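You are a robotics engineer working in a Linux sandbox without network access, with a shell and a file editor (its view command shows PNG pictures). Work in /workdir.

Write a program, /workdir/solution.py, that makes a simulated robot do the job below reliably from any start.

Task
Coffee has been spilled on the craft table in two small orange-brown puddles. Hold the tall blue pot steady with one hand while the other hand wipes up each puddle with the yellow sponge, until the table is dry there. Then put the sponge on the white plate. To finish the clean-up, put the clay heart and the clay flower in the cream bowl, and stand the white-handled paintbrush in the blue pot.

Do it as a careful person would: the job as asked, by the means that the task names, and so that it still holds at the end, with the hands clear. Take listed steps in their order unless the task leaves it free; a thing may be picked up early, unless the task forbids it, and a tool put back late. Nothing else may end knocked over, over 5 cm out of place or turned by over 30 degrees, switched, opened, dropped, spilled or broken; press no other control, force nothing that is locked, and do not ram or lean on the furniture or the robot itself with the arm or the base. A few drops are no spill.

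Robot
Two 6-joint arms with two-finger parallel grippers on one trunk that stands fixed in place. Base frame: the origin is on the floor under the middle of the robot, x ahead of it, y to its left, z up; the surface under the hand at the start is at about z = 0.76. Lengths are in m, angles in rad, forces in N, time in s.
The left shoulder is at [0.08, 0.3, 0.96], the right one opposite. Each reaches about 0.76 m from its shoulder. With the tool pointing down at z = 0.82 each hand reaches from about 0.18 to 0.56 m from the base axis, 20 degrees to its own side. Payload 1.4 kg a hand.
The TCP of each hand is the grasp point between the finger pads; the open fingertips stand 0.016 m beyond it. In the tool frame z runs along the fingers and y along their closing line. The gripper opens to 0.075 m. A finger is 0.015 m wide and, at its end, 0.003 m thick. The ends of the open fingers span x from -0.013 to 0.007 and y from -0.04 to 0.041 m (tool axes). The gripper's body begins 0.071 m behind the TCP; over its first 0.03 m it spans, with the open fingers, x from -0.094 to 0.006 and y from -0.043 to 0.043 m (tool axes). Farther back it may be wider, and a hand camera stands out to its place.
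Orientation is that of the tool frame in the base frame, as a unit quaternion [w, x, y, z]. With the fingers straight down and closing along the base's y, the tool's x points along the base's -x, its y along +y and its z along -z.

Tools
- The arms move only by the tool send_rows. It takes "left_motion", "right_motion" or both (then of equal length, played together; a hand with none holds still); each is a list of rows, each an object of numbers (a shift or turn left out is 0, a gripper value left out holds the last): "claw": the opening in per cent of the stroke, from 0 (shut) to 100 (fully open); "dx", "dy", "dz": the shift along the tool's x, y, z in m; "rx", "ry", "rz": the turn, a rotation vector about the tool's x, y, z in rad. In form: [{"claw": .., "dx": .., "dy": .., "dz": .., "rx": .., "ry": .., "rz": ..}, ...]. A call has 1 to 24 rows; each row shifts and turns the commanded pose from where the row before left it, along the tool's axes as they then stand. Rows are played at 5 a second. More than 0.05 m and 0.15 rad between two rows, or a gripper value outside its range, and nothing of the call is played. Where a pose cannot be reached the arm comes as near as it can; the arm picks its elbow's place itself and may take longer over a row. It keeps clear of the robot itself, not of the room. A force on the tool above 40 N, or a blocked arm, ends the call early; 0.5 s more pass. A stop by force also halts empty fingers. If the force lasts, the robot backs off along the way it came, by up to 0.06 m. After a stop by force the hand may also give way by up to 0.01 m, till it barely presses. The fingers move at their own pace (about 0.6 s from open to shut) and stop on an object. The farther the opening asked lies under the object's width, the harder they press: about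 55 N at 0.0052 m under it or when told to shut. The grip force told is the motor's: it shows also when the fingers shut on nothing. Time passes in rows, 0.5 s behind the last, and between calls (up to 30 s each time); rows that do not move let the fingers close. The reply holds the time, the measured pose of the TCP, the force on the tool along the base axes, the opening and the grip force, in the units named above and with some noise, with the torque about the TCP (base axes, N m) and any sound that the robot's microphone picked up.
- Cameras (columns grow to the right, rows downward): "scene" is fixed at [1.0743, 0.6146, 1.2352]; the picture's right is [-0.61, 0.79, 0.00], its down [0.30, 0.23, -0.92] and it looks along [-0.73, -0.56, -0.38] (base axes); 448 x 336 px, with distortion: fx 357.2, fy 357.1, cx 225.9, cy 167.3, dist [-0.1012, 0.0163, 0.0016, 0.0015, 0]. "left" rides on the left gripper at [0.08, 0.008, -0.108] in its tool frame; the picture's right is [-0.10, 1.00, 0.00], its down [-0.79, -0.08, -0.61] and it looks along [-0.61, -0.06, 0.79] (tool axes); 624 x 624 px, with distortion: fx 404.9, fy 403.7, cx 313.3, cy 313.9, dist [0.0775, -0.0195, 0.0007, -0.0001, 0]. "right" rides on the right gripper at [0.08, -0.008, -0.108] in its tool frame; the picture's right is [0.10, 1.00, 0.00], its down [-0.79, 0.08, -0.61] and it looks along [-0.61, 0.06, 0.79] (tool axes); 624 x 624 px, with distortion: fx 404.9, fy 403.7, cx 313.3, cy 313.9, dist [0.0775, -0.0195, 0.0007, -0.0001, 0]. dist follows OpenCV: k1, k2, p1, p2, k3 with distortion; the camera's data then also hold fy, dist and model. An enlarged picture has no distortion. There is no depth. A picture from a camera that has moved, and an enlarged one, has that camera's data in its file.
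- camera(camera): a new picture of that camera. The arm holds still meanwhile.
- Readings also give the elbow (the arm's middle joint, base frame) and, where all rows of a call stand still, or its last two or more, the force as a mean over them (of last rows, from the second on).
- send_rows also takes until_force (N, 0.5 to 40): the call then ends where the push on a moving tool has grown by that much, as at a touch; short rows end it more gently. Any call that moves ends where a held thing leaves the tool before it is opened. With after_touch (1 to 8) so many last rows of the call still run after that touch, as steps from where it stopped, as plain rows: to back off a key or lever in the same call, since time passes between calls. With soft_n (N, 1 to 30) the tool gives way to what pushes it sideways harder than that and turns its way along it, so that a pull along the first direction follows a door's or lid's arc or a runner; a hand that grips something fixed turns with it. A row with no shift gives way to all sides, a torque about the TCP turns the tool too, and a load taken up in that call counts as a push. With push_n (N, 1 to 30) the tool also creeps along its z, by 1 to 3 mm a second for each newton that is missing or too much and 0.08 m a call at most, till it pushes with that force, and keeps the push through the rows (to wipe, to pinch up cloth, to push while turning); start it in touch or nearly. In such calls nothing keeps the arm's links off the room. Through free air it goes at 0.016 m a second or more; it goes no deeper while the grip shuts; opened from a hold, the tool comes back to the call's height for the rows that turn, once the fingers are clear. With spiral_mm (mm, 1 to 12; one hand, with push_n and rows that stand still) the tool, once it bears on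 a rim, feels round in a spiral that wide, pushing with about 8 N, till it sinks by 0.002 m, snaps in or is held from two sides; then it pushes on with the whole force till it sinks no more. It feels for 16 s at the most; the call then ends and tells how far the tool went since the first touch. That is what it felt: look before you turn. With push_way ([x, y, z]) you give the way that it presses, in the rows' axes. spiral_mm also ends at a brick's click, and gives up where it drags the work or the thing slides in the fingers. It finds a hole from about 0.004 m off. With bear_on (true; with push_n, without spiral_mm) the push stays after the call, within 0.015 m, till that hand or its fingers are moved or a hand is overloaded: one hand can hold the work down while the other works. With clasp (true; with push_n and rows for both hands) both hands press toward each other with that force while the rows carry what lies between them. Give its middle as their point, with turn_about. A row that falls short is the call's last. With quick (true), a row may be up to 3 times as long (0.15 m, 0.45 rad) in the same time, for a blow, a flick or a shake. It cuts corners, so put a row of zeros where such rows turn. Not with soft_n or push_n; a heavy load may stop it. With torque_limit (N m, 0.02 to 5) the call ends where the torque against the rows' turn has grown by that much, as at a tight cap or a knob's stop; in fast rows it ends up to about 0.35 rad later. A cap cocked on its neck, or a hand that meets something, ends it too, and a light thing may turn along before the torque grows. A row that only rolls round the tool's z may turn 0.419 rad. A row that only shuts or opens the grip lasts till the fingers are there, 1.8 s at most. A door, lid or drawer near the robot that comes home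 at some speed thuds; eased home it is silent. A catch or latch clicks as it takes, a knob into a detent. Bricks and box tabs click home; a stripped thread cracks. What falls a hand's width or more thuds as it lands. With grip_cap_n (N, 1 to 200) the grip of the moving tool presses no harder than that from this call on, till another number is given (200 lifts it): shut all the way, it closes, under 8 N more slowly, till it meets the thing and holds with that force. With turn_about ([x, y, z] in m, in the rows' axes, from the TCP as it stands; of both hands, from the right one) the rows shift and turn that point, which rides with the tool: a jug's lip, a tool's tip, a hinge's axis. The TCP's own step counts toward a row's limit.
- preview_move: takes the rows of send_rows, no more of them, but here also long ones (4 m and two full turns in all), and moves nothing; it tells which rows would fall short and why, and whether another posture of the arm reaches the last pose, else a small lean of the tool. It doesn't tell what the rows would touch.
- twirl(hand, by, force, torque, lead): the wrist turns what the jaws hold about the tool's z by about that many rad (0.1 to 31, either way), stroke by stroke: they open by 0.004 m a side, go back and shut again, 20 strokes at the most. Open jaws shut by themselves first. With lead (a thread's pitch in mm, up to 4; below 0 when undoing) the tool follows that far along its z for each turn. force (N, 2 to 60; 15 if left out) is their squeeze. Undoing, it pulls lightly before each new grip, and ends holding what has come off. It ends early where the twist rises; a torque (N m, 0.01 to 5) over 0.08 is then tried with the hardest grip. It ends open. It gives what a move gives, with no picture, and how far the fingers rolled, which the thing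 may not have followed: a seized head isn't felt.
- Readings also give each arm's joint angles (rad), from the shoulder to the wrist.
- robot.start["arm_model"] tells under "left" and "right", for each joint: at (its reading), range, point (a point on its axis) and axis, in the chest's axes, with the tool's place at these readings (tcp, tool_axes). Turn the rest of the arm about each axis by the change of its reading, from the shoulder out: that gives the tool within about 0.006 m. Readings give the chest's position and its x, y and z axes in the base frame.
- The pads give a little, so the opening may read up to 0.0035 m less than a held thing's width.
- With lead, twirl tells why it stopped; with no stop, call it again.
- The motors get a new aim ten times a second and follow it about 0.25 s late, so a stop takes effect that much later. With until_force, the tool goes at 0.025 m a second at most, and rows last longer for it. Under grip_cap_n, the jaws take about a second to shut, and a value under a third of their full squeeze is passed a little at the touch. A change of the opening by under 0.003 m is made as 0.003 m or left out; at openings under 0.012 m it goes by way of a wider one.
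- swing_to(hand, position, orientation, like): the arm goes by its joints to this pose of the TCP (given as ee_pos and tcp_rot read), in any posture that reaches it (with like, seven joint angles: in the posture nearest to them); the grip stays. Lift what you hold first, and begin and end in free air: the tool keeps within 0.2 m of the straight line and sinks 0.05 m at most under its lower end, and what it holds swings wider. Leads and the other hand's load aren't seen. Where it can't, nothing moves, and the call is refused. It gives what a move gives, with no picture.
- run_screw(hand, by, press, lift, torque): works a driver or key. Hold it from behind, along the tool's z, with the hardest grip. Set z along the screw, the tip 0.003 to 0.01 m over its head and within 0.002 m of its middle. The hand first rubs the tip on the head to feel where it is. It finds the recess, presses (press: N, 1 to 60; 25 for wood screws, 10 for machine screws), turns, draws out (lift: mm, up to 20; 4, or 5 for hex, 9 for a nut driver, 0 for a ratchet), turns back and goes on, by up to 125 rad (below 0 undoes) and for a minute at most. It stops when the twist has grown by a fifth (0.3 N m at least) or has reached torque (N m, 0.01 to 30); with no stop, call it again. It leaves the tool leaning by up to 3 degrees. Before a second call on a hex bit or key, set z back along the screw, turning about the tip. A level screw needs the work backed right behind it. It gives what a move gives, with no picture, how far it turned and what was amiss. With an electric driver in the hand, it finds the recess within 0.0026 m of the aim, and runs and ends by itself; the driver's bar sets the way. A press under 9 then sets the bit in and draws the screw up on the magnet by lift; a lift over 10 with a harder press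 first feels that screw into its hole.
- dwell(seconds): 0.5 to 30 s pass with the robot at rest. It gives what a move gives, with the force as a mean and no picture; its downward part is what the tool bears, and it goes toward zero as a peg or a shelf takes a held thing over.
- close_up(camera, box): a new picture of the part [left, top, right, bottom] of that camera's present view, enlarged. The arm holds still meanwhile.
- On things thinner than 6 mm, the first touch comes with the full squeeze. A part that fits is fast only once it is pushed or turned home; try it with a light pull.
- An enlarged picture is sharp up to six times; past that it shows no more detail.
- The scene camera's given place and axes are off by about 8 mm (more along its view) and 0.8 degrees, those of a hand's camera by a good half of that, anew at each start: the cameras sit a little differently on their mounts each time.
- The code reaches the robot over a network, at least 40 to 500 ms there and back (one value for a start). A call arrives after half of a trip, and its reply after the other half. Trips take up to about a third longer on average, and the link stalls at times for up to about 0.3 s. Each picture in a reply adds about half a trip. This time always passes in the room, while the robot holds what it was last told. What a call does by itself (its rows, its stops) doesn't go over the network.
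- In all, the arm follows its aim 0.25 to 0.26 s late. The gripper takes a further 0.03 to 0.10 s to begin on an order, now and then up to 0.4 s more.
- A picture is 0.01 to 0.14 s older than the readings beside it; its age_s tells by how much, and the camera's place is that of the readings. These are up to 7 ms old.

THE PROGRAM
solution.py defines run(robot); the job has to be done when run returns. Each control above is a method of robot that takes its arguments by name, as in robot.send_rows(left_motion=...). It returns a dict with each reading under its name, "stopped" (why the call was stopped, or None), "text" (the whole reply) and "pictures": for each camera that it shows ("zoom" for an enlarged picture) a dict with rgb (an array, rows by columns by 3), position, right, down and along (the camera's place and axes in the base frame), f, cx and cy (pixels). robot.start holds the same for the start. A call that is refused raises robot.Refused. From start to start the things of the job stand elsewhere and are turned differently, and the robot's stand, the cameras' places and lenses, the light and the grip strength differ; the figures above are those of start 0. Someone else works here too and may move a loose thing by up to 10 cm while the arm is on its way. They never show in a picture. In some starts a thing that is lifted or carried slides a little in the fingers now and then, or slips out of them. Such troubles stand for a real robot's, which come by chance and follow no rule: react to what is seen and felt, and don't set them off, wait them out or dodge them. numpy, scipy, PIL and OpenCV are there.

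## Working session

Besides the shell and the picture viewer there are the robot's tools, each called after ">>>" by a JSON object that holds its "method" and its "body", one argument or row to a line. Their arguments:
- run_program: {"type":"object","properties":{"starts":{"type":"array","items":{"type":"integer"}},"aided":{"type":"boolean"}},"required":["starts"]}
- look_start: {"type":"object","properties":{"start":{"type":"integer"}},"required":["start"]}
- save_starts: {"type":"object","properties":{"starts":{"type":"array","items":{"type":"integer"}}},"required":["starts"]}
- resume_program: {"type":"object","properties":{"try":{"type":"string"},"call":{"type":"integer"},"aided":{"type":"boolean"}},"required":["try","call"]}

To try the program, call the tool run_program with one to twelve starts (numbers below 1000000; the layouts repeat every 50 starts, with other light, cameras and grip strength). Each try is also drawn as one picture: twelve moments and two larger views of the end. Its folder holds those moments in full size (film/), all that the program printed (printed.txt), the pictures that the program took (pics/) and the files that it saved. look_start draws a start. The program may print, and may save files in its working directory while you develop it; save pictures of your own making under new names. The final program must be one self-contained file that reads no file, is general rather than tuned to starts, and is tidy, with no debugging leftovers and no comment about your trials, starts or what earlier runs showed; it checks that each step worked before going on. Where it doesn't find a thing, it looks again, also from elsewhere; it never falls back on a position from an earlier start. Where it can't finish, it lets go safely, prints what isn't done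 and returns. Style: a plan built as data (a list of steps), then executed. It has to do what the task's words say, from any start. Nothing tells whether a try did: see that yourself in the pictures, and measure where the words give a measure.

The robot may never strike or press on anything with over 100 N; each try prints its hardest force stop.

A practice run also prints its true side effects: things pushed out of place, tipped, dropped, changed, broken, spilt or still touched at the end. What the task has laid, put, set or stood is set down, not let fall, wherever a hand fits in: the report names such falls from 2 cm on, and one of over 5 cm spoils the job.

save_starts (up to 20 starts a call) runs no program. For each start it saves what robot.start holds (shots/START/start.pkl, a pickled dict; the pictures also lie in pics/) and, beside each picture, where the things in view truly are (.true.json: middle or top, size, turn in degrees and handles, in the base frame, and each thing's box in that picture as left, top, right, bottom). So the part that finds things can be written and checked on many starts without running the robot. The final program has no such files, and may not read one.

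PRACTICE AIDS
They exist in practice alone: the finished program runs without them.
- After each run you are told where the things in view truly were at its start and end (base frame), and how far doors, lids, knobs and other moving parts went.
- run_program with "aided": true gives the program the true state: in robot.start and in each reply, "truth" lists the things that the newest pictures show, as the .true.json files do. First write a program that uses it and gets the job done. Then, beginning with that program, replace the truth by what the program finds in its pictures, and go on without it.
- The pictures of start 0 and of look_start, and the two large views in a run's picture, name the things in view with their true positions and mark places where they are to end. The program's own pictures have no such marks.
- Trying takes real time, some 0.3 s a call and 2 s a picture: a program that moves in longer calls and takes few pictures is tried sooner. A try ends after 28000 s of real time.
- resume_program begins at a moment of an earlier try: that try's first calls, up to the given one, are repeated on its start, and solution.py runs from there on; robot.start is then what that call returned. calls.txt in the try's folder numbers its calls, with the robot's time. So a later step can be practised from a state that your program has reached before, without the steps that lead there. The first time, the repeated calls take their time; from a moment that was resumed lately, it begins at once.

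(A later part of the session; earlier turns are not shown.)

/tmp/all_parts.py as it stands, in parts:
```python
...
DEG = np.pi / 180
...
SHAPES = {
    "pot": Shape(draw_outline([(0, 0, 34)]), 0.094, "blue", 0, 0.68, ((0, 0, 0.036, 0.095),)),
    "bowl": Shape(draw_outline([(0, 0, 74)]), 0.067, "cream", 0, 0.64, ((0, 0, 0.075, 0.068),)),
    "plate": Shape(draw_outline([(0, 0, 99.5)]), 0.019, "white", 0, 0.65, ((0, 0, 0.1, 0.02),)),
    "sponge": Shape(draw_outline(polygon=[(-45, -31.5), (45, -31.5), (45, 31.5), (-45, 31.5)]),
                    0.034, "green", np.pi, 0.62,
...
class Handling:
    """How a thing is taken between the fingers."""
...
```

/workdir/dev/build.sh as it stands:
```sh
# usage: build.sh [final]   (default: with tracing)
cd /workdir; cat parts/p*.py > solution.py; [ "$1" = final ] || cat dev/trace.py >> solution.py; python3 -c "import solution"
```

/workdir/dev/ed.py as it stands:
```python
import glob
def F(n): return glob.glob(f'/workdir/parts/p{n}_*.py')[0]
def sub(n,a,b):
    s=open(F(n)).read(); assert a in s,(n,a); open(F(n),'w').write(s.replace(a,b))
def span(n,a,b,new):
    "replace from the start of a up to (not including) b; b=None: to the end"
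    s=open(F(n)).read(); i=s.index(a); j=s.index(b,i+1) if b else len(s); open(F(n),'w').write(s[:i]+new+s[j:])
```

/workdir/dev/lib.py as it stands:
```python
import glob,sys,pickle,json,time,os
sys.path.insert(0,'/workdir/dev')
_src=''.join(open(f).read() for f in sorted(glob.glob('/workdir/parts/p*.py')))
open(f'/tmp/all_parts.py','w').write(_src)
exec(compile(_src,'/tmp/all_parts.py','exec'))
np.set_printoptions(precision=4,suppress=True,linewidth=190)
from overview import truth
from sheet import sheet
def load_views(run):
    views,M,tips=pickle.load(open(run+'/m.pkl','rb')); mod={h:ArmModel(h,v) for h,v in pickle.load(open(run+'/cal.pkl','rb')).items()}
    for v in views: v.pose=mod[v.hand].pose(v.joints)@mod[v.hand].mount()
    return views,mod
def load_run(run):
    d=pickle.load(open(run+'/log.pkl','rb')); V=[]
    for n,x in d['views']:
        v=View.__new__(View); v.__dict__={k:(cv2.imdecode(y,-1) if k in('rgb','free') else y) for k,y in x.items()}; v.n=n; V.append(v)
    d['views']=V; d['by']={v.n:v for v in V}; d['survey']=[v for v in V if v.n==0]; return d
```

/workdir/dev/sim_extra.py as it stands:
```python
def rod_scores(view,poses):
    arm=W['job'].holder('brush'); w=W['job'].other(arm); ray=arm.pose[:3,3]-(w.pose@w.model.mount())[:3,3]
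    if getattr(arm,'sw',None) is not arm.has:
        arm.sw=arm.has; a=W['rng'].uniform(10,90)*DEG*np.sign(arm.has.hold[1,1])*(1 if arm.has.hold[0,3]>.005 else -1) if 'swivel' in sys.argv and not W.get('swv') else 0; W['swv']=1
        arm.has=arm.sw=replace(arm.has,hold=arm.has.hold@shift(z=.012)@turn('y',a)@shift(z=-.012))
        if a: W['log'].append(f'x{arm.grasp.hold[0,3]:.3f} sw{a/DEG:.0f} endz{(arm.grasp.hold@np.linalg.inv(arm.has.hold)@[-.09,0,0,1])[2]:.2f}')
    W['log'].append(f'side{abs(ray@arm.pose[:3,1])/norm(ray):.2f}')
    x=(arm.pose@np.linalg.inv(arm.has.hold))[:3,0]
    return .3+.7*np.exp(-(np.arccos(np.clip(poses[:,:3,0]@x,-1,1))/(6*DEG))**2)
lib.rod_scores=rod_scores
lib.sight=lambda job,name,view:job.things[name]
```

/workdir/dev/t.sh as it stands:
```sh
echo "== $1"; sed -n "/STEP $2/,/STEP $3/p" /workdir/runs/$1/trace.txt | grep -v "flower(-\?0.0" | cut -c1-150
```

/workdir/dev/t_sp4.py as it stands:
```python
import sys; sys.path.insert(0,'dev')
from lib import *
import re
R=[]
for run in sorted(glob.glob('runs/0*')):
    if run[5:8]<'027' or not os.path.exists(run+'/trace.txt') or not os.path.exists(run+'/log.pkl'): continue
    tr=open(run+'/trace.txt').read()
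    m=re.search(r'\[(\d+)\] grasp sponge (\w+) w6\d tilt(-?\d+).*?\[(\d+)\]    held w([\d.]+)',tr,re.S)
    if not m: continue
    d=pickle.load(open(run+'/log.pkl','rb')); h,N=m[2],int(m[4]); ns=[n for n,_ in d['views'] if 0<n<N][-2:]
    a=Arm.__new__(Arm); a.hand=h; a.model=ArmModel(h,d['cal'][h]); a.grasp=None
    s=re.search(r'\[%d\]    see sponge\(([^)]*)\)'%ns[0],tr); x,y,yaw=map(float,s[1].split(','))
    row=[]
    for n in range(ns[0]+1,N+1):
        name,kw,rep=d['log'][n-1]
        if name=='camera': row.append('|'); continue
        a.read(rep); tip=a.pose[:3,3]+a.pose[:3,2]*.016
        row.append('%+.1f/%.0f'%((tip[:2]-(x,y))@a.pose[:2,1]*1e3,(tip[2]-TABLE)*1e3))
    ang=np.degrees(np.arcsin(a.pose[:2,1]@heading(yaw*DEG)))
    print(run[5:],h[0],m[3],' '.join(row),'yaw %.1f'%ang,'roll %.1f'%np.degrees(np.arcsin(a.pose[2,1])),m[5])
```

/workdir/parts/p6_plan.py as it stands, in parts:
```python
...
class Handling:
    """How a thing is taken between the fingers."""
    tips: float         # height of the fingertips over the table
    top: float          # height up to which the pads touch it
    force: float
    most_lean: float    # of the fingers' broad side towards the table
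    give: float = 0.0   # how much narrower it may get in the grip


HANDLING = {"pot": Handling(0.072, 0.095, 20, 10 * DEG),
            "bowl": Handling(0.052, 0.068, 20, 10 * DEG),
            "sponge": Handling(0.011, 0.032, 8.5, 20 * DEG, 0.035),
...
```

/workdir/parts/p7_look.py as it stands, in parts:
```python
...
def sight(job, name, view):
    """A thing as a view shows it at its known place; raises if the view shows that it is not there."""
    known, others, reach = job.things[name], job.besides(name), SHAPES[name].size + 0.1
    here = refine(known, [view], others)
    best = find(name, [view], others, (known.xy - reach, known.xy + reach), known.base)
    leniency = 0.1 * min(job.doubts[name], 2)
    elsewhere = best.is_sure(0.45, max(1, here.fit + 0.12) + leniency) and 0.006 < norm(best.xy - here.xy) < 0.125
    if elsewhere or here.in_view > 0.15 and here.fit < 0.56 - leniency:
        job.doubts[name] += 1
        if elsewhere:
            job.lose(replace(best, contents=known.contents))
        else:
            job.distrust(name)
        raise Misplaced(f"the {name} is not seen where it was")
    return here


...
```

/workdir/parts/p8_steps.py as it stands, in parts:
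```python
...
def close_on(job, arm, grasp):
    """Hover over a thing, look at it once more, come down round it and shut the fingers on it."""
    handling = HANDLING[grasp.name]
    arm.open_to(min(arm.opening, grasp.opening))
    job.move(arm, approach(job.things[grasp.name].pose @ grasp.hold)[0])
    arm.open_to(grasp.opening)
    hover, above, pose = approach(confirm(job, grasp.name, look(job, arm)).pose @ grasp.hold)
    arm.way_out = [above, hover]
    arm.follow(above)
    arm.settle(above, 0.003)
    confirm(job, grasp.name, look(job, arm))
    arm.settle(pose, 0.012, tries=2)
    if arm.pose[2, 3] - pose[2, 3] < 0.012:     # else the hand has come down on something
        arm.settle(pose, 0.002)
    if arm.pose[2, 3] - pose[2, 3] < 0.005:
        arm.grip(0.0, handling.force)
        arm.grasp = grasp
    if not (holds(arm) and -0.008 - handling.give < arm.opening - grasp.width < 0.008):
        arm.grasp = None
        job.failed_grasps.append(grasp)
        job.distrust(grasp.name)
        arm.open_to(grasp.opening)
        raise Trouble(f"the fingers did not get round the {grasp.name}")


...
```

```bash
cd /workdir && python - <<'EOF'
import sys; sys.path.insert(0,'dev')
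from ed import *
sub(7,'''    if elsewhere or here.in_view > 0.15 and here.fit < 0.56 - leniency:
''','''    should_show = here.in_view > 0.1 + 0.004 / SHAPES[name].size    # the fit strays towards what is in view
    if elsewhere or should_show and here.fit < 0.56 - leniency:
''')
sub(6,'''# how much narrower it may get in the grip''','''# how far from its width the fingers may stop on it''')
sub(6,'''Handling(0.072, 0.095, 20, 10 * DEG)''','''Handling(0.072, 0.095, 20, 10 * DEG, 0.004)''')
sub(6,'''Handling(0.052, 0.068, 20, 10 * DEG)''','''Handling(0.052, 0.068, 20, 10 * DEG, 0.004)''')
sub(8,'''-0.008 - handling.give < arm.opening - grasp.width < 0.008)''','''abs(arm.opening - grasp.width) < 0.008 + handling.give)''')
EOF
sh dev/build.sh; grep -h -A6 "grasp pot" runs/0[23]*/trace.txt | grep held | awk '{print $3}' | sed 's/w//' | sort -n | tr '\n' ' '; export OMP_NUM_THREADS=1 OPENBLAS_NUM_THREADS=1; (timeout 550 python dev/sim.py 301 30 > /tmp/s1.txt 2>&1 &); timeout 550 python dev/sim.py 302 30 moved > /tmp/s2.txt 2>&1; tail -n 32 /tmp/s1.txt /tmp/s2.txt | cut -c1-160
```

```text
5.9 5.9 6.0 6.0 6.0 6.1 6.2 6.2 6.3 6.3 6.3 6.3 6.4 6.4 6.4 6.4 6.5 6.5 6.5 6.5 6.5 6.5 6.5 6.5 6.5 6.5 6.5 6.5 6.5 6.5 6.5 6.5 6.6 6.6 6.6 6.7 6.7 6.7 6.7 6.7 6.7 6.7 6.7 6.7 6.7 6.7 6.8 6.8 6.8 6.8 6.8 6.8 6.8 6.9 6.9 7.0 7.0 7.0 7.0 7.0 7.0 7.0 7.0 7.0 7.0 7.0 7.0 7.1 7.1 7.2 7.2 7.3 7.3 7.3 7.3 7.4 7.5 7.5 7.6 7.6 7.6 7.6 7.6 7.6 7.7 7.7 7.8 7.8 7.9 8.0 8.0 8.1 8.4 8.4 8.6 8.8 9.0 9.0 9.2 9.2 9.6 9.8 10.0 ==> /tmp/s1.txt <==
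0 301 ok 171 10s spL30 poR5 heR35 flR30 brR25 side0.75 
1 301 ok 175 7s spL40 poR10 heR40 flR25 brR25 side0.23 
2 301 ok 173 10s spL35 poR10 heR25 flR15 brR-5 side0.96 
3 301 ok 175 9s spL30 poR25 heR15 flR35 brR30 side0.86 
4 301 ok 199 10s spL35 poR0 heR45 flR30 brR30 brL0 side0.92 
5 301 ok 199 10s spL40 poR10 heR30 flR35 brR-5 brR-10 side0.97 
6 301 ok 171 6s spL45 poR10 heR40 flR35 brR25 side0.73 
7 301 ok 173 9s spL40 poR10 heR25 flR40 brR-5 side0.97 
8 301 ok 176 8s spL45 poR15 heR40 flR40 brR10 side0.95 
9 301 ok 170 7s spL35 poR20 heR30 flR30 brR0 side0.96 
10 301 ok 173 9s spL40 poR10 heR30 flR30 brR0 side0.82 
11 301 ok 172 19s spL35 poR-5 heR20 flR25 brR30 side0.62 
12 301 ok 179 11s spL40 poR-5 heR30 flR40 brR0 side0.86 
13 301 ok 175 6s spL45 poR25 heR40 flR40 brR40 side0.37 
14 301 ok 174 12s spL35 poR15 heR30 flR25 brR-10 side0.95 
15 301 ok 178 8s spL45 poR15 heR40 flR45 brR0 side0.84 
16 301 ok 190 15s spL45 poR35 heR45 poR30 flR40 brR0 side0.96 
17 301 ok 176 9s spL35 poR-10 heR35 flR25 brR0 side0.82 
18 301 ok 173 9s spL35 poR25 heR35 flR35 brR-5 side0.96 
19 301 ok 174 8s spL40 poR5 heR30 flR30 brR45 side0.88 
20 301 ok 172 11s spL35 poR35 heR25 flR15 brR-25 side0.96 
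21 301 ok 200 16s spL35 poR20 heR35 flL45 flR25 brR5 side0.80 
22 301 ok 189 11s spL45 poR25 heR40 push flR40 brR0 side0.96 
23 301 ok 176 10s spL40 poR-10 heR30 flR30 brR30 side0.68 
24 301 ok 174 6s spL45 poR5 heR40 flR30 brR10 side0.73 
25 301 ok 170 9s spL35 poR15 heR35 flR40 brR25 side0.68 
26 301 ok 175 9s spL25 poR10 heR10 flR20 brR-5 side0.95 
27 301 ok 172 8s spL40 poR15 heR35 flR25 brR35 side0.71 
28 301 ok 191 17s spL40 poR20 heR30 poR15 flR25 brR15 side0.98 
29 301 ok 174 7s spL40 poR10 heR40 flR35 brR10 side0.82 

==> /tmp/s2.txt <==
0 302 ok 179 10s spL30 <sponge [0.46 0.08]>[0.37 0.1 ]> spL30 poR5 heR20 flR30 brR25 side0.63 
1 302 ok 178 12s spL40 poR15 heR40 flR25 brR35 <pot [ 0.47 -0.25]>[ 0.44 -0.18]> side0.39 side0.74 
2 302 ok 218 32s spL35 poR0 <pot [ 0.47 -0.1 ]>[ 0.47 -0.04]> poR15 spL30 poR10 heR25 flR20 brR-5 side0.95 {'hold the pot steady: no hold on the pot leaves room
3 302 ok 179 10s spL30 poR25 heR25 flR40 <flower [ 0.56 -0.02]>[0.51 0.04]> flR25 brR25 side0.21 
4 302 ok 204 11s spL40 poR15 heR35 flR30 <flower [ 0.63 -0.13]>[ 0.63 -0.04]> flR40 brR30 brL0 side0.92 
5 302 ok 207 10s spL40 <plate [0.46 0.3 ]>[0.49 0.35]> poR10 heR30 flR35 brR-5 brR-5 side0.97 
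6 302 ok 174 6s spL45 poR10 heR40 flR30 brR25 <bowl [ 0.54 -0.5 ]>[ 0.49 -0.52]> side0.86 
7 302 ok 181 10s spL40 poR10 <plate [0.58 0.34]>[0.53 0.36]> heR25 flR40 brR0 side0.89 
8 302 ok 208 11s spL45 poR15 heR40 <heart [ 0.68 -0.21]>[ 0.62 -0.19]> heR25 flR35 brR40 brL-5 side0.93 
9 302 ok 179 8s spL35 poR15 heR25 flR25 brR0 <brush [ 0.4  -0.25]>[ 0.48 -0.24]> brR35 side0.47 
10 302 ok 190 26s spL35 poR5 <pot [ 0.48 -0.11]>[ 0.55 -0.14]> poR20 heR30 push flR35 brR-5 side0.97 
11 302 ok 180 17s spL35 poR-10 heR20 <bowl [ 0.47 -0.42]>[ 0.38 -0.45]> flR25 brR15 side0.86 
12 302 ok 184 11s spL40 <sponge [0.52 0.14]>[0.57 0.14]> spL40 poR-5 heR30 flR40 brR0 side0.88 
13 302 ok 182 12s spL45 poR15 heR40 flR45 <flower [ 0.68 -0.02]>[ 0.59 -0.03]> flR40 brR35 side0.33 
14 302 ok 177 13s spL30 poR0 heR30 flR25 brR-10 <brush [ 0.32 -0.25]>[ 0.34 -0.19]> brR-10 side0.95 
15 302 ok 180 8s spL45 poR-10 heR35 <bowl [ 0.46 -0.42]>[ 0.5  -0.34]> flR45 brR-5 side0.88 
16 302 ok 181 10s spL45 poR25 <pot [ 0.59 -0.1 ]>[ 0.53 -0.14]> poR15 heR45 flR40 brR-5 side0.97 
17 302 ok 183 9s spL40 poR0 heR35 flR25 brR0 <brush [ 0.46 -0.3 ]>[ 0.47 -0.36]> brR5 side0.88 
18 302 ok 182 9s spL35 poR5 heR30 flR30 <flower [ 0.62 -0.02]>[0.55 0.03]> flR30 brR-5 side0.96 
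19 302 ok 175 11s spL40 poR10 <pot [ 0.46 -0.2 ]>[ 0.48 -0.12]> poR10 heR30 flR35 brR25 side0.85 
20 302 ok 179 13s spL35 poR15 heR20 <heart [ 0.59 -0.22]>[ 0.57 -0.29]> heR25 flR15 brR-20 side0.96 
21 302 ok 199 20s spL35 poR20 heR35 push flR30 brR10 <brush [ 0.43 -0.18]>[ 0.37 -0.1 ]> brR0 side0.96 
22 302 ok 197 14s spL45 poR20 <heart [ 0.69 -0.28]>[ 0.63 -0.25]> heR40 heR30 push flR40 brR-5 side0.93 
23 302 ok 177 10s spL45 <sponge [0.5  0.13]>[0.49 0.21]> spL45 poR10 heR35 flR35 brR30 side0.75 
24 302 ok 180 7s spL45 poR10 <plate [0.54 0.32]>[0.49 0.31]> heR40 flR30 brR15 side0.73 
25 302 ok 178 10s spL35 poR20 heR35 flR40 brR25 <brush [ 0.42 -0.17]>[ 0.49 -0.19]> brR45 side0.83 
26 302 ok 183 10s spL25 poR10 <flower [ 0.58 -0.13]>[ 0.57 -0.04]> heR20 flR25 flR30 brR0 side0.95 
27 302 ok 179 8s spL40 poR15 heR30 flR25 brR35 <brush [ 0.49 -0.27]>[ 0.5  -0.33]> brR25 side0.68 
28 302 ok 193 20s spL40 <sponge [0.51 0.09]>[0.51 0.19]> spL40 poR15 heR20 push flR20 brR5 side0.96 
29 302 ok 182 7s spL45 poR10 heR40 <bowl [ 0.52 -0.38]>[ 0.58 -0.36]> flR40 brR10 side0.81 
```

>>> {"method": "run_program", "body": {
  "starts": [223,224,225,226,227,229,231,232,233,234,235,236],
  "aided": true
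}}

```text
start 223: the program ran to its end; ended at 395 s after 187 calls; force stops 0; side effects: none; picture: runs/035_start223/film.png
truly, at the start (base frame, m): brush pot middle [0.39, -0.065, 0.808], turned 100.0 degrees; sponge middle [0.499, 0.13, 0.776]; side plate middle [0.457, 0.394, 0.77], turned 85.0 degrees; clay heart middle [0.64, -0.225, 0.766], turned 180.0 degrees; cereal bowl middle [0.53, -0.367, 0.794], turned -91.0 degrees; clay flower middle [0.619, -0.053, 0.777], turned 125.0 degrees; flat paintbrush middle [0.378, -0.245, 0.764], turned -113.0 degrees; brush pot top [0.39, -0.065, 0.764], turned 100.0 degrees
truly, at the end (base frame, m): brush pot middle [0.39, -0.065, 0.808], turned 101.0 degrees; sponge middle [0.461, 0.396, 0.782]; side plate middle [0.457, 0.394, 0.77], turned 85.0 degrees; clay heart middle [0.531, -0.367, 0.774], turned -178.0 degrees; cereal bowl middle [0.53, -0.367, 0.794], turned -91.0 degrees; clay flower middle [0.534, -0.369, 0.798], turned 73.0 degrees; flat paintbrush middle [0.376, -0.05, 0.845], turned 138.0 degrees; brush pot top [0.39, -0.065, 0.764], turned 101.0 degrees; right table drawer middle [0.579, -0.34, 0.653], slid to 0.0 (shut 0.0, open 0.33)
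truly, parts that move: left table drawer slides from 0 (shut) to 330 (open) mm: 0 at the start, 0 to 0 on the way, 0 at the end; right table drawer slides from 0 (shut) to 330 (open) mm: 0 at the start, 0 to 0 on the way, 0 at the end; silver bottle flip lid turns from 0 (shut) to 150 (open) degrees: -0 at the start, -0 to -0 on the way, -0 at the end; raw sienna bottle flip lid turns from 0 (shut) to 150 (open) degrees: 0 at the start, 0 to 0 on the way, 0 at the end
All done.
cpu 55 MB 406

start 224: the program ran to its end; ended at 403 s after 181 calls; force stops 0; side effects: none; picture: runs/035_start224/film.png
truly, at the start (base frame, m): brush pot middle [0.44, -0.2, 0.808], turned 38.0 degrees; sponge middle [0.562, 0.099, 0.776]; side plate middle [0.544, 0.325, 0.77], turned -123.0 degrees; clay heart middle [0.69, -0.275, 0.766], turned 180.0 degrees; cereal bowl middle [0.546, -0.396, 0.794], turned -91.0 degrees; clay flower middle [0.59, -0.19, 0.777], turned -62.0 degrees; flat paintbrush middle [0.537, -0.268, 0.764], turned 180.0 degrees; brush pot top [0.44, -0.2, 0.764], turned 38.0 degrees
truly, at the end (base frame, m): brush pot middle [0.446, -0.197, 0.808], turned 30.0 degrees; sponge middle [0.546, 0.326, 0.782]; side plate middle [0.544, 0.325, 0.77], turned -123.0 degrees; cereal bowl middle [0.546, -0.396, 0.794], turned -91.0 degrees; clay flower middle [0.546, -0.391, 0.798], turned -131.0 degrees; flat paintbrush middle [0.433, -0.22, 0.852], turned -134.0 degrees; brush pot top [0.446, -0.197, 0.764], turned 30.0 degrees
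truly, parts that move: left table drawer slides from 0 (shut) to 330 (open) mm: 0 at the start, 0 to 0 on the way, 0 at the end; right table drawer slides from 0 (shut) to 330 (open) mm: 0 at the start, 0 to 0 on the way, 0 at the end; silver bottle flip lid turns from 0 (shut) to 150 (open) degrees: -0 at the start, -0 to -0 on the way, -0 at the end; raw sienna bottle flip lid turns from 0 (shut) to 150 (open) degrees: 0 at the start, 0 to 0 on the way, 0 at the end; snow white bottle flip lid turns from 0 (shut) to 150 (open) degrees: -0 at the start, -0 to -0 on the way, -0 at the end
All done.
cpu 52 MB 389

start 225: the program ran to its end; ended at 427 s after 194 calls; force stops 0; side effects: none; picture: runs/035_start225/film.png
truly, at the start (base frame, m): brush pot middle [0.455, -0.055, 0.808], turned 101.0 degrees; sponge middle [0.501, 0.195, 0.776]; side plate middle [0.465, 0.426, 0.77], turned -39.0 degrees; clay heart middle [0.64, -0.175, 0.766], turned 180.0 degrees; cereal bowl middle [0.48, -0.301, 0.794], turned -6.0 degrees; clay flower middle [0.605, -0.04, 0.777], turned -140.0 degrees; flat paintbrush middle [0.422, -0.172, 0.764], turned 180.0 degrees; brush pot top [0.455, -0.055, 0.764], turned 101.0 degrees
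truly, at the end (base frame, m): brush pot middle [0.456, -0.057, 0.808], turned 98.0 degrees; sponge middle [0.469, 0.427, 0.782]; side plate middle [0.465, 0.426, 0.77], turned -39.0 degrees; clay heart middle [0.479, -0.304, 0.774], turned -173.0 degrees; cereal bowl middle [0.479, -0.303, 0.794], turned -5.0 degrees; clay flower middle [0.484, -0.307, 0.798], turned 162.0 degrees; flat paintbrush middle [0.438, -0.046, 0.845], turned 142.0 degrees; brush pot top [0.456, -0.057, 0.764], turned 98.0 degrees; red paint dish middle [0.6, -0.58, 0.773], turned 180.0 degrees; fine paintbrush middle [0.48, -0.683, 0.764], turned -89.0 degrees; right table drawer middle [0.579, -0.29, 0.653], slid to 0.0 (shut 0.0, open 0.33)
truly, parts that move: left table drawer slides from 0 (shut) to 330 (open) mm: 0 at the start, 0 to 0 on the way, 0 at the end; right table drawer slides from 0 (shut) to 330 (open) mm: 0 at the start, 0 to 0 on the way, 0 at the end; silver bottle flip lid turns from 0 (shut) to 150 (open) degrees: -0 at the start, -0 to -0 on the way, -0 at the end; raw sienna bottle flip lid turns from 0 (shut) to 150 (open) degrees: 0 at the start, 0 to 0 on the way, 0 at the end
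All done.
cpu 55 MB 388

start 226: the program ran to its end; ended at 487 s after 207 calls; force stops 0; side effects: none; picture: runs/035_start226/film.png
truly, at the start (base frame, m): brush pot middle [0.481, -0.293, 0.808], turned 32.0 degrees; sponge middle [0.436, 0.142, 0.776]; side plate middle [0.507, 0.379, 0.77], turned -81.0 degrees; clay heart middle [0.572, -0.231, 0.766], turned 93.0 degrees; cereal bowl middle [0.498, -0.433, 0.794], turned 89.0 degrees; clay flower middle [0.581, -0.13, 0.777], turned 180.0 degrees; flat paintbrush middle [0.512, -0.1, 0.764], turned -93.0 degrees; brush pot top [0.481, -0.293, 0.764], turned 32.0 degrees; fine paintbrush middle [0.43, -0.733, 0.764], turned -89.0 degrees; red paint dish middle [0.55, -0.63, 0.773], turned 180.0 degrees; wide paintbrush middle [0.47, -0.733, 0.764], turned -89.0 degrees
truly, at the end (base frame, m): brush pot middle [0.418, -0.245, 0.808], turned 41.0 degrees; sponge middle [0.513, 0.381, 0.782]; side plate middle [0.507, 0.379, 0.77], turned -81.0 degrees; clay heart middle [0.498, -0.439, 0.774], turned -14.0 degrees; cereal bowl middle [0.498, -0.433, 0.794], turned 89.0 degrees; clay flower middle [0.5, -0.438, 0.798], turned 125.0 degrees; flat paintbrush middle [0.413, -0.225, 0.845], turned 105.0 degrees; brush pot top [0.418, -0.245, 0.764], turned 41.0 degrees; right table drawer middle [0.529, -0.34, 0.653], slid to 0.0 (shut 0.0, open 0.33); red paint dish middle [0.55, -0.63, 0.773], turned 180.0 degrees; fine paintbrush middle [0.43, -0.733, 0.764], turned -89.0 degrees
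truly, parts that move: right table drawer slides from 0 (shut) to 330 (open) mm: 0 at the start, 0 to 0 on the way, 0 at the end; silver bottle flip lid turns from 0 (shut) to 150 (open) degrees: -0 at the start, -0 to -0 on the way, -0 at the end; raw sienna bottle flip lid turns from 0 (shut) to 150 (open) degrees: 0 at the start, 0 to 0 on the way, 0 at the end; ivory bottle flip lid turns from 0 (shut) to 150 (open) degrees: -0 at the start, -0 to -0 on the way, -0 at the end; snow white bottle flip lid turns from 0 (shut) to 150 (open) degrees: -0 at the start, -0 to -0 on the way, -0 at the end
put the clay heart in the bowl: the pot is not seen where it was
All done.
cpu 70 MB 379

start 227: the program ran to its end; ended at 389 s after 184 calls; force stops 0; side effects: none; picture: runs/035_start227/film.png
truly, at the start (base frame, m): brush pot middle [0.472, -0.178, 0.808], turned -155.0 degrees; sponge middle [0.498, 0.09, 0.776]; side plate middle [0.534, 0.326, 0.77], turned -92.0 degrees; clay heart middle [0.64, -0.275, 0.766], turned 180.0 degrees; cereal bowl middle [0.498, -0.508, 0.794], turned -30.0 degrees; clay flower middle [0.609, -0.148, 0.777], turned 56.0 degrees; flat paintbrush middle [0.487, -0.268, 0.764], turned 180.0 degrees; brush pot top [0.472, -0.178, 0.764], turned -155.0 degrees
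truly, at the end (base frame, m): brush pot middle [0.475, -0.178, 0.808], turned -158.0 degrees; sponge middle [0.536, 0.327, 0.782]; side plate middle [0.534, 0.326, 0.77], turned -92.0 degrees; cereal bowl middle [0.498, -0.509, 0.794], turned -30.0 degrees; clay flower middle [0.5, -0.505, 0.798], turned 59.0 degrees; flat paintbrush middle [0.455, -0.173, 0.845], turned 153.0 degrees; brush pot top [0.475, -0.178, 0.764], turned -158.0 degrees; right table drawer middle [0.579, -0.39, 0.653], slid to 0.0 (shut 0.0, open 0.33)
truly, parts that move: left table drawer slides from 0 (shut) to 330 (open) mm: 0 at the start, 0 to 0 on the way, 0 at the end; right table drawer slides from 0 (shut) to 330 (open) mm: 0 at the start, 0 to 0 on the way, 0 at the end; silver bottle flip lid turns from 0 (shut) to 150 (open) degrees: -0 at the start, -0 to -0 on the way, -0 at the end; raw sienna bottle flip lid turns from 0 (shut) to 150 (open) degrees: 0 at the start, 0 to 0 on the way, 0 at the end; snow white bottle flip lid turns from 0 (shut) to 150 (open) degrees: -0 at the start, -0 to -0 on the way, -0 at the end
All done.
cpu 54 MB 378

start 229: the program ran to its end; ended at 606 s after 247 calls; force stops 0; side effects: none; picture: runs/035_start229/film.png
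truly, at the start (base frame, m): brush pot middle [0.446, -0.121, 0.808], turned 97.0 degrees; sponge middle [0.547, 0.14, 0.776]; side plate middle [0.615, 0.417, 0.77], turned 66.0 degrees; clay heart middle [0.69, -0.225, 0.766], turned 180.0 degrees; cereal bowl middle [0.518, -0.381, 0.794], turned -162.0 degrees; clay flower middle [0.634, -0.131, 0.777], turned 56.0 degrees; flat paintbrush middle [0.542, -0.141, 0.764], turned 81.0 degrees; brush pot top [0.446, -0.121, 0.764], turned 97.0 degrees
truly, at the end (base frame, m): brush pot middle [0.501, -0.065, 0.808], turned 86.0 degrees; sponge middle [0.615, 0.418, 0.782]; side plate middle [0.615, 0.417, 0.77], turned 65.0 degrees; cereal bowl middle [0.518, -0.381, 0.794], turned -162.0 degrees; clay flower middle [0.519, -0.383, 0.798], turned 43.0 degrees; flat paintbrush middle [0.521, -0.069, 0.845], turned -7.0 degrees; brush pot top [0.501, -0.065, 0.764], turned 86.0 degrees
truly, parts that move: left table drawer slides from 0 (shut) to 330 (open) mm: 0 at the start, 0 to 0 on the way, 0 at the end; right table drawer slides from 0 (shut) to 330 (open) mm: 0 at the start, 0 to 0 on the way, 0 at the end; silver bottle flip lid turns from 0 (shut) to 150 (open) degrees: -0 at the start, -0 to -0 on the way, -0 at the end; raw sienna bottle flip lid turns from 0 (shut) to 150 (open) degrees: 0 at the start, 0 to 0 on the way, 0 at the end; snow white bottle flip lid turns from 0 (shut) to 150 (open) degrees: -0 at the start, -0 to -0 on the way, -0 at the end
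hold the pot steady: the pot is not seen where it was
stand the paintbrush in the pot: the brush has swivelled in the fingers
All done.
cpu 64 MB 395

start 231: the program ran to its end; ended at 478 s after 199 calls; force stops 0; side effects: none; picture: runs/035_start231/film.png
truly, at the start (base frame, m): brush pot middle [0.518, -0.048, 0.808], turned -81.0 degrees; sponge middle [0.544, 0.201, 0.776]; side plate middle [0.514, 0.471, 0.77], turned -42.0 degrees; clay heart middle [0.69, -0.175, 0.766], turned 180.0 degrees; cereal bowl middle [0.512, -0.366, 0.794], turned -127.0 degrees; clay flower middle [0.641, -0.057, 0.777], turned 175.0 degrees; flat paintbrush middle [0.546, -0.156, 0.764], turned -171.0 degrees; brush pot top [0.518, -0.048, 0.764], turned -81.0 degrees
truly, at the end (base frame, m): brush pot middle [0.519, -0.043, 0.808], turned -85.0 degrees; sponge middle [0.515, 0.469, 0.782]; side plate middle [0.514, 0.471, 0.77], turned -42.0 degrees; clay heart middle [0.512, -0.367, 0.774], turned 148.0 degrees; cereal bowl middle [0.51, -0.367, 0.794], turned -128.0 degrees; clay flower middle [0.509, -0.368, 0.798], turned 164.0 degrees; flat paintbrush middle [0.517, -0.022, 0.845], turned 101.0 degrees; brush pot top [0.519, -0.043, 0.764], turned -85.0 degrees
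truly, parts that move: left table drawer slides from 0 (shut) to 330 (open) mm: 0 at the start, 0 to 0 on the way, 0 at the end; right table drawer slides from 0 (shut) to 330 (open) mm: 0 at the start, 0 to 0 on the way, 0 at the end; silver bottle flip lid turns from 0 (shut) to 150 (open) degrees: -0 at the start, -0 to -0 on the way, -0 at the end; raw sienna bottle flip lid turns from 0 (shut) to 150 (open) degrees: 0 at the start, 0 to 0 on the way, 0 at the end; snow white bottle flip lid turns from 0 (shut) to 150 (open) degrees: -0 at the start, -0 to -0 on the way, -0 at the end
All done.
cpu 55 MB 385

start 232: the program ran to its end; ended at 397 s after 191 calls; force stops 0; side effects: none; picture: runs/035_start232/film.png
truly, at the start (base frame, m): brush pot middle [0.487, -0.219, 0.808], turned 13.0 degrees; sponge middle [0.448, 0.09, 0.776]; side plate middle [0.518, 0.266, 0.77], turned -112.0 degrees; clay heart middle [0.59, -0.275, 0.766], turned 180.0 degrees; cereal bowl middle [0.415, -0.413, 0.794], turned 179.0 degrees; clay flower middle [0.579, -0.101, 0.777], turned 22.0 degrees; flat paintbrush middle [0.342, -0.188, 0.764], turned 60.0 degrees; brush pot top [0.487, -0.219, 0.764], turned 13.0 degrees
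truly, at the end (base frame, m): brush pot middle [0.487, -0.219, 0.808], turned 14.0 degrees; sponge middle [0.524, 0.266, 0.782]; side plate middle [0.518, 0.266, 0.77], turned -112.0 degrees; clay heart middle [0.417, -0.414, 0.774], turned 92.0 degrees; cereal bowl middle [0.415, -0.413, 0.794], turned 179.0 degrees; clay flower middle [0.415, -0.411, 0.798], turned -36.0 degrees; flat paintbrush middle [0.497, -0.238, 0.845], turned -53.0 degrees; brush pot top [0.487, -0.219, 0.764], turned 14.0 degrees; right table drawer middle [0.529, -0.39, 0.653], slid to 0.0 (shut 0.0, open 0.33); tumbler middle [0.54, 0.66, 0.806], turned 180.0 degrees
truly, parts that move: left table drawer slides from 0 (shut) to 330 (open) mm: 0 at the start, 0 to 0 on the way, 0 at the end; silver bottle flip lid turns from 0 (shut) to 150 (open) degrees: -0 at the start, -0 to -0 on the way, -0 at the end; raw sienna bottle flip lid turns from 0 (shut) to 150 (open) degrees: 0 at the start, 0 to 0 on the way, 0 at the end; snow white bottle flip lid turns from 0 (shut) to 150 (open) degrees: -0 at the start, -0 to -0 on the way, -0 at the end; right table drawer slides from 0 (shut) to 330 (open) mm: 0 at the start, 0 to 0 on the way, 0 at the end
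All done.
cpu 54 MB 388

start 233: the program ran to its end; ended at 449 s after 191 calls; force stops 0; side effects: none; picture: runs/035_start233/film.png
truly, at the start (base frame, m): brush pot middle [0.597, -0.154, 0.808], turned -84.0 degrees; sponge middle [0.548, 0.14, 0.776]; side plate middle [0.558, 0.334, 0.77], turned -33.0 degrees; clay heart middle [0.69, -0.251, 0.766], turned 125.0 degrees; cereal bowl middle [0.638, -0.4, 0.794], turned -114.0 degrees; clay flower middle [0.678, -0.026, 0.777], turned 170.0 degrees; flat paintbrush middle [0.454, -0.284, 0.764], turned 112.0 degrees; brush pot top [0.597, -0.154, 0.764], turned -84.0 degrees
truly, at the end (base frame, m): brush pot middle [0.595, -0.151, 0.808], turned -80.0 degrees; sponge middle [0.563, 0.335, 0.782]; side plate middle [0.558, 0.334, 0.77], turned -33.0 degrees; cereal bowl middle [0.637, -0.401, 0.794], turned -113.0 degrees; clay flower middle [0.638, -0.402, 0.798], turned 165.0 degrees; flat paintbrush middle [0.616, -0.152, 0.845], turned 2.0 degrees; brush pot top [0.595, -0.151, 0.764], turned -80.0 degrees
truly, parts that move: left table drawer slides from 0 (shut) to 330 (open) mm: 0 at the start, 0 to 0 on the way, 0 at the end; right table drawer slides from 0 (shut) to 330 (open) mm: 0 at the start, 0 to 0 on the way, 0 at the end; silver bottle flip lid turns from 0 (shut) to 150 (open) degrees: -0 at the start, -0 to -0 on the way, -0 at the end; raw sienna bottle flip lid turns from 0 (shut) to 150 (open) degrees: 0 at the start, 0 to 0 on the way, 0 at the end
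All done.
cpu 51 MB 373

start 234: the program ran to its end; ended at 449 s after 191 calls; force stops 0; side effects: none; picture: runs/035_start234/film.png
truly, at the start (base frame, m): brush pot middle [0.427, -0.148, 0.808], turned -106.0 degrees; sponge middle [0.455, 0.157, 0.776]; side plate middle [0.469, 0.408, 0.77], turned 23.0 degrees; clay heart middle [0.59, -0.225, 0.766], turned 180.0 degrees; cereal bowl middle [0.446, -0.283, 0.794], turned 89.0 degrees; clay flower middle [0.55, -0.123, 0.777], turned -7.0 degrees; flat paintbrush middle [0.337, -0.198, 0.764], turned 88.0 degrees; brush pot top [0.427, -0.148, 0.764], turned -106.0 degrees
truly, at the end (base frame, m): brush pot middle [0.43, -0.152, 0.808], turned -113.0 degrees; side plate middle [0.469, 0.408, 0.77], turned 23.0 degrees; clay heart middle [0.446, -0.281, 0.774], turned -108.0 degrees; cereal bowl middle [0.446, -0.283, 0.794], turned 89.0 degrees; clay flower middle [0.447, -0.283, 0.798], turned 58.0 degrees; flat paintbrush middle [0.451, -0.156, 0.845], turned -8.0 degrees; brush pot top [0.43, -0.152, 0.764], turned -113.0 degrees; right table drawer middle [0.529, -0.34, 0.653], slid to 0.0 (shut 0.0, open 0.33); red paint dish middle [0.55, -0.63, 0.773], turned 180.0 degrees; fine paintbrush middle [0.43, -0.733, 0.764], turned -89.0 degrees
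truly, parts that move: left table drawer slides from 0 (shut) to 330 (open) mm: 0 at the start, 0 to 0 on the way, 0 at the end; right table drawer slides from 0 (shut) to 330 (open) mm: 0 at the start, 0 to 0 on the way, 0 at the end; silver bottle flip lid turns from 0 (shut) to 150 (open) degrees: -0 at the start, -0 to -0 on the way, -0 at the end; raw sienna bottle flip lid turns from 0 (shut) to 150 (open) degrees: 0 at the start, 0 to 0 on the way, 0 at the end; snow white bottle flip lid turns from 0 (shut) to 150 (open) degrees: -0 at the start, -0 to -0 on the way, -0 at the end
All done.
cpu 55 MB 381

start 235: the program ran to its end; ended at 483 s after 192 calls; force stops 0; side effects: none; picture: runs/035_start235/film.png
truly, at the start (base frame, m): brush pot middle [0.458, -0.097, 0.808], turned -129.0 degrees; sponge middle [0.498, 0.14, 0.776]; side plate middle [0.567, 0.408, 0.77], turned 0.0 degrees; clay heart middle [0.64, -0.225, 0.766], turned 180.0 degrees; cereal bowl middle [0.53, -0.419, 0.794], turned 176.0 degrees; clay flower middle [0.615, -0.034, 0.777], turned 5.0 degrees; flat paintbrush middle [0.447, -0.25, 0.764], turned 143.0 degrees; brush pot top [0.458, -0.097, 0.764], turned -129.0 degrees
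truly, at the end (base frame, m): brush pot middle [0.457, -0.095, 0.808], turned -129.0 degrees; sponge middle [0.571, 0.409, 0.782]; side plate middle [0.567, 0.408, 0.77], turned 0.0 degrees; cereal bowl middle [0.53, -0.419, 0.794], turned 176.0 degrees; clay flower middle [0.532, -0.418, 0.798], turned -32.0 degrees; flat paintbrush middle [0.458, -0.074, 0.845], turned 95.0 degrees; brush pot top [0.457, -0.095, 0.764], turned -129.0 degrees; right table drawer middle [0.579, -0.34, 0.653], slid to 0.0 (shut 0.0, open 0.33)
truly, parts that move: left table drawer slides from 0 (shut) to 330 (open) mm: 0 at the start, 0 to 0 on the way, 0 at the end; right table drawer slides from 0 (shut) to 330 (open) mm: 0 at the start, 0 to 0 on the way, 0 at the end; silver bottle flip lid turns from 0 (shut) to 150 (open) degrees: -0 at the start, -0 to -0 on the way, -0 at the end; raw sienna bottle flip lid turns from 0 (shut) to 150 (open) degrees: 0 at the start, 0 to 0 on the way, 0 at the end
All done.
cpu 56 MB 399

start 236: the program ran to its end; ended at 387 s after 188 calls; force stops 0; side effects: none; picture: runs/035_start236/film.png
truly, at the start (base frame, m): brush pot middle [0.435, -0.133, 0.808], turned -169.0 degrees; sponge middle [0.512, 0.147, 0.776]; side plate middle [0.501, 0.409, 0.77], turned -57.0 degrees; clay heart middle [0.628, -0.248, 0.766], turned -111.0 degrees; cereal bowl middle [0.527, -0.396, 0.794], turned -98.0 degrees; clay flower middle [0.607, -0.083, 0.777], turned -161.0 degrees; flat paintbrush middle [0.424, -0.267, 0.764], turned -18.0 degrees; brush pot top [0.435, -0.133, 0.764], turned -169.0 degrees
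truly, at the end (base frame, m): brush pot middle [0.438, -0.134, 0.808], turned -173.0 degrees; sponge middle [0.508, 0.41, 0.782]; side plate middle [0.501, 0.409, 0.77], turned -57.0 degrees; clay heart middle [0.527, -0.395, 0.774], turned -150.0 degrees; cereal bowl middle [0.527, -0.396, 0.794], turned -98.0 degrees; clay flower middle [0.53, -0.399, 0.798], turned 89.0 degrees; flat paintbrush middle [0.45, -0.116, 0.845], turned 53.0 degrees; brush pot top [0.438, -0.134, 0.764], turned -173.0 degrees; right table drawer middle [0.579, -0.34, 0.653], slid to 0.0 (shut 0.0, open 0.33)
truly, parts that move: left table drawer slides from 0 (shut) to 330 (open) mm: 0 at the start, 0 to 0 on the way, 0 at the end; right table drawer slides from 0 (shut) to 330 (open) mm: 0 at the start, 0 to 0 on the way, 0 at the end; silver bottle flip lid turns from 0 (shut) to 150 (open) degrees: -0 at the start, -0 to -0 on the way, -0 at the end; raw sienna bottle flip lid turns from 0 (shut) to 150 (open) degrees: 0 at the start, 0 to 0 on the way, 0 at the end; snow white bottle flip lid turns from 0 (shut) to 150 (open) degrees: -0 at the start, -0 to -0 on the way, -0 at the end
All done.
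cpu 55 MB 400
```

View /workdir/runs/035_start234/film.png

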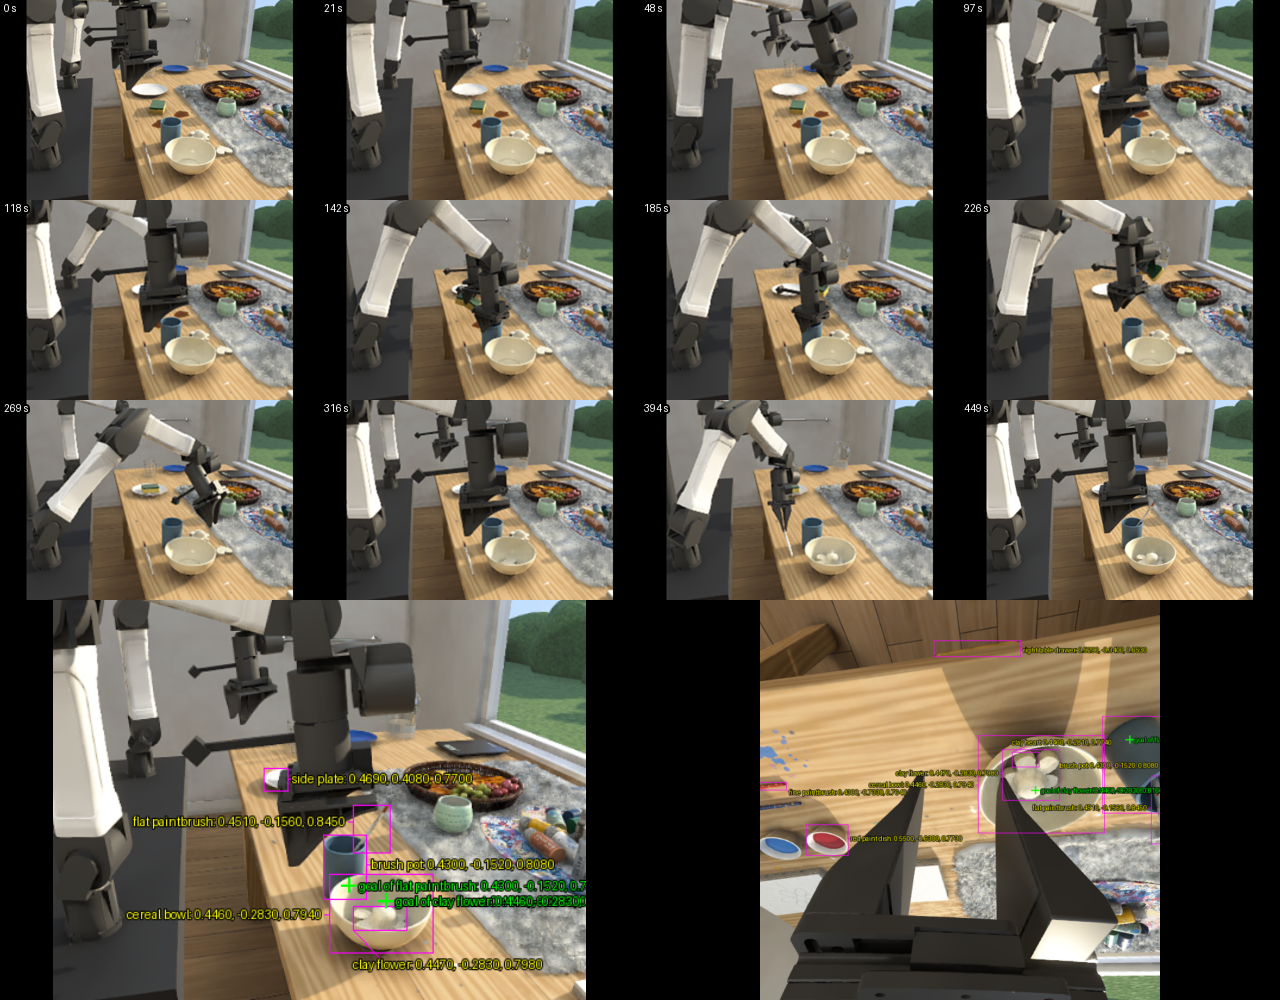

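```bash
cd /workdir; ls runs/035_start234 runs/035_start234/film; python dev/t_sp4.py | tail -12; sh dev/t.sh 035_start234 "put the sponge" "put the clay heart"
```

```text
runs/035_start234:
calls.txt
film
film.png
log.pkl
pics
printed.txt
solution.py
trace.txt

runs/035_start234/film:
00_0s.png
01_21s.png
02_48s.png
03_97s.png
04_118s.png
05_142s.png
06_185s.png
07_226s.png
08_269s.png
09_316s.png
10_394s.png
11_449s.png
035_start223 l 40 +1.5/42 -0.8/41 | -2.0/19 +1.3/14 +0.3/14 yaw -0.1 roll -0.3 49.9
035_start224 l 45 +2.1/43 -0.1/42 | -0.1/19 -0.4/17 -1.0/16 -0.4/15 yaw -0.4 roll -0.0 48.0
035_start225 l 35 +1.9/42 -1.0/41 -0.6/41 +1.2/37 | +0.2/18 -0.6/15 -1.2/15 yaw -0.1 roll -0.5 46.8
035_start226 l 30 +2.2/40 -0.0/40 | -1.5/18 -0.8/13 +0.3/12 +1.1/12 +1.6/12 yaw -0.1 roll 0.2 50.9
035_start227 l 40 +1.4/42 -1.2/41 | -2.5/19 -0.9/16 +0.2/14 +0.6/14 yaw -0.2 roll 0.1 51.2
035_start229 l 45 +0.4/42 +0.2/41 | -1.0/18 -1.3/18 +0.1/15 +0.6/16 yaw -0.3 roll -0.0 48.8
035_start231 l 40 +4.1/48 -4.0/36 -0.4/40 | +4.7/19 -2.4/11 -2.2/14 -0.7/15 +0.8/15 yaw 0.2 roll -0.1 48.0
035_start232 l 35 +2.9/41 +0.1/39 | -3.3/21 -0.0/13 -0.3/12 yaw 0.3 roll -0.2 49.3
035_start233 l 45 +0.7/43 +0.5/41 | -3.0/20 -1.2/15 -1.6/14 yaw 0.6 roll -0.1 48.3
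035_start234 l 25 -4.5/43 +0.1/38 | +0.8/15 +1.9/13 yaw -0.3 roll -0.1 49.5
035_start235 l 35 +2.0/41 -1.1/40 | +0.8/18 +1.0/15 +1.0/15 yaw 0.4 roll -0.2 46.1
035_start236 l 35 +1.5/41 -0.3/40 | -2.1/19 +0.3/14 -0.2/14 yaw 0.3 roll -0.2 48.3
== 035_start234
[79] STEP put the sponge on the plate
[84]    see plate(0.470,0.407,0) s0.89 v0.34
[86]    see plate(0.470,0.407,0) s0.91 v0.33
[88]    see plate(0.472,0.406,0) s0.82 v0.35
[89]      slide miss [0.9 0.1 0.9]
[90]      slide miss [1.7 0.9 1.9]
[91]    inhand sponge [-1.  2. -1.] tilt None 1 w 0.0465 at [0.473 0.409 0.782]
[91]      slide miss [ 2.3 -0.1  4.6]
[93]      slide miss [-0.2 -0.3 -0.6]
[97]    see plate(0.471,0.405,0) s0.79 v0.79
[97]    see plate(0.461,0.344,0) s0.33 v0.84
[97]    see sponge(0.471,0.407,-0) s1.07 v0.99
[97] STEP put the clay heart in the bowl
```

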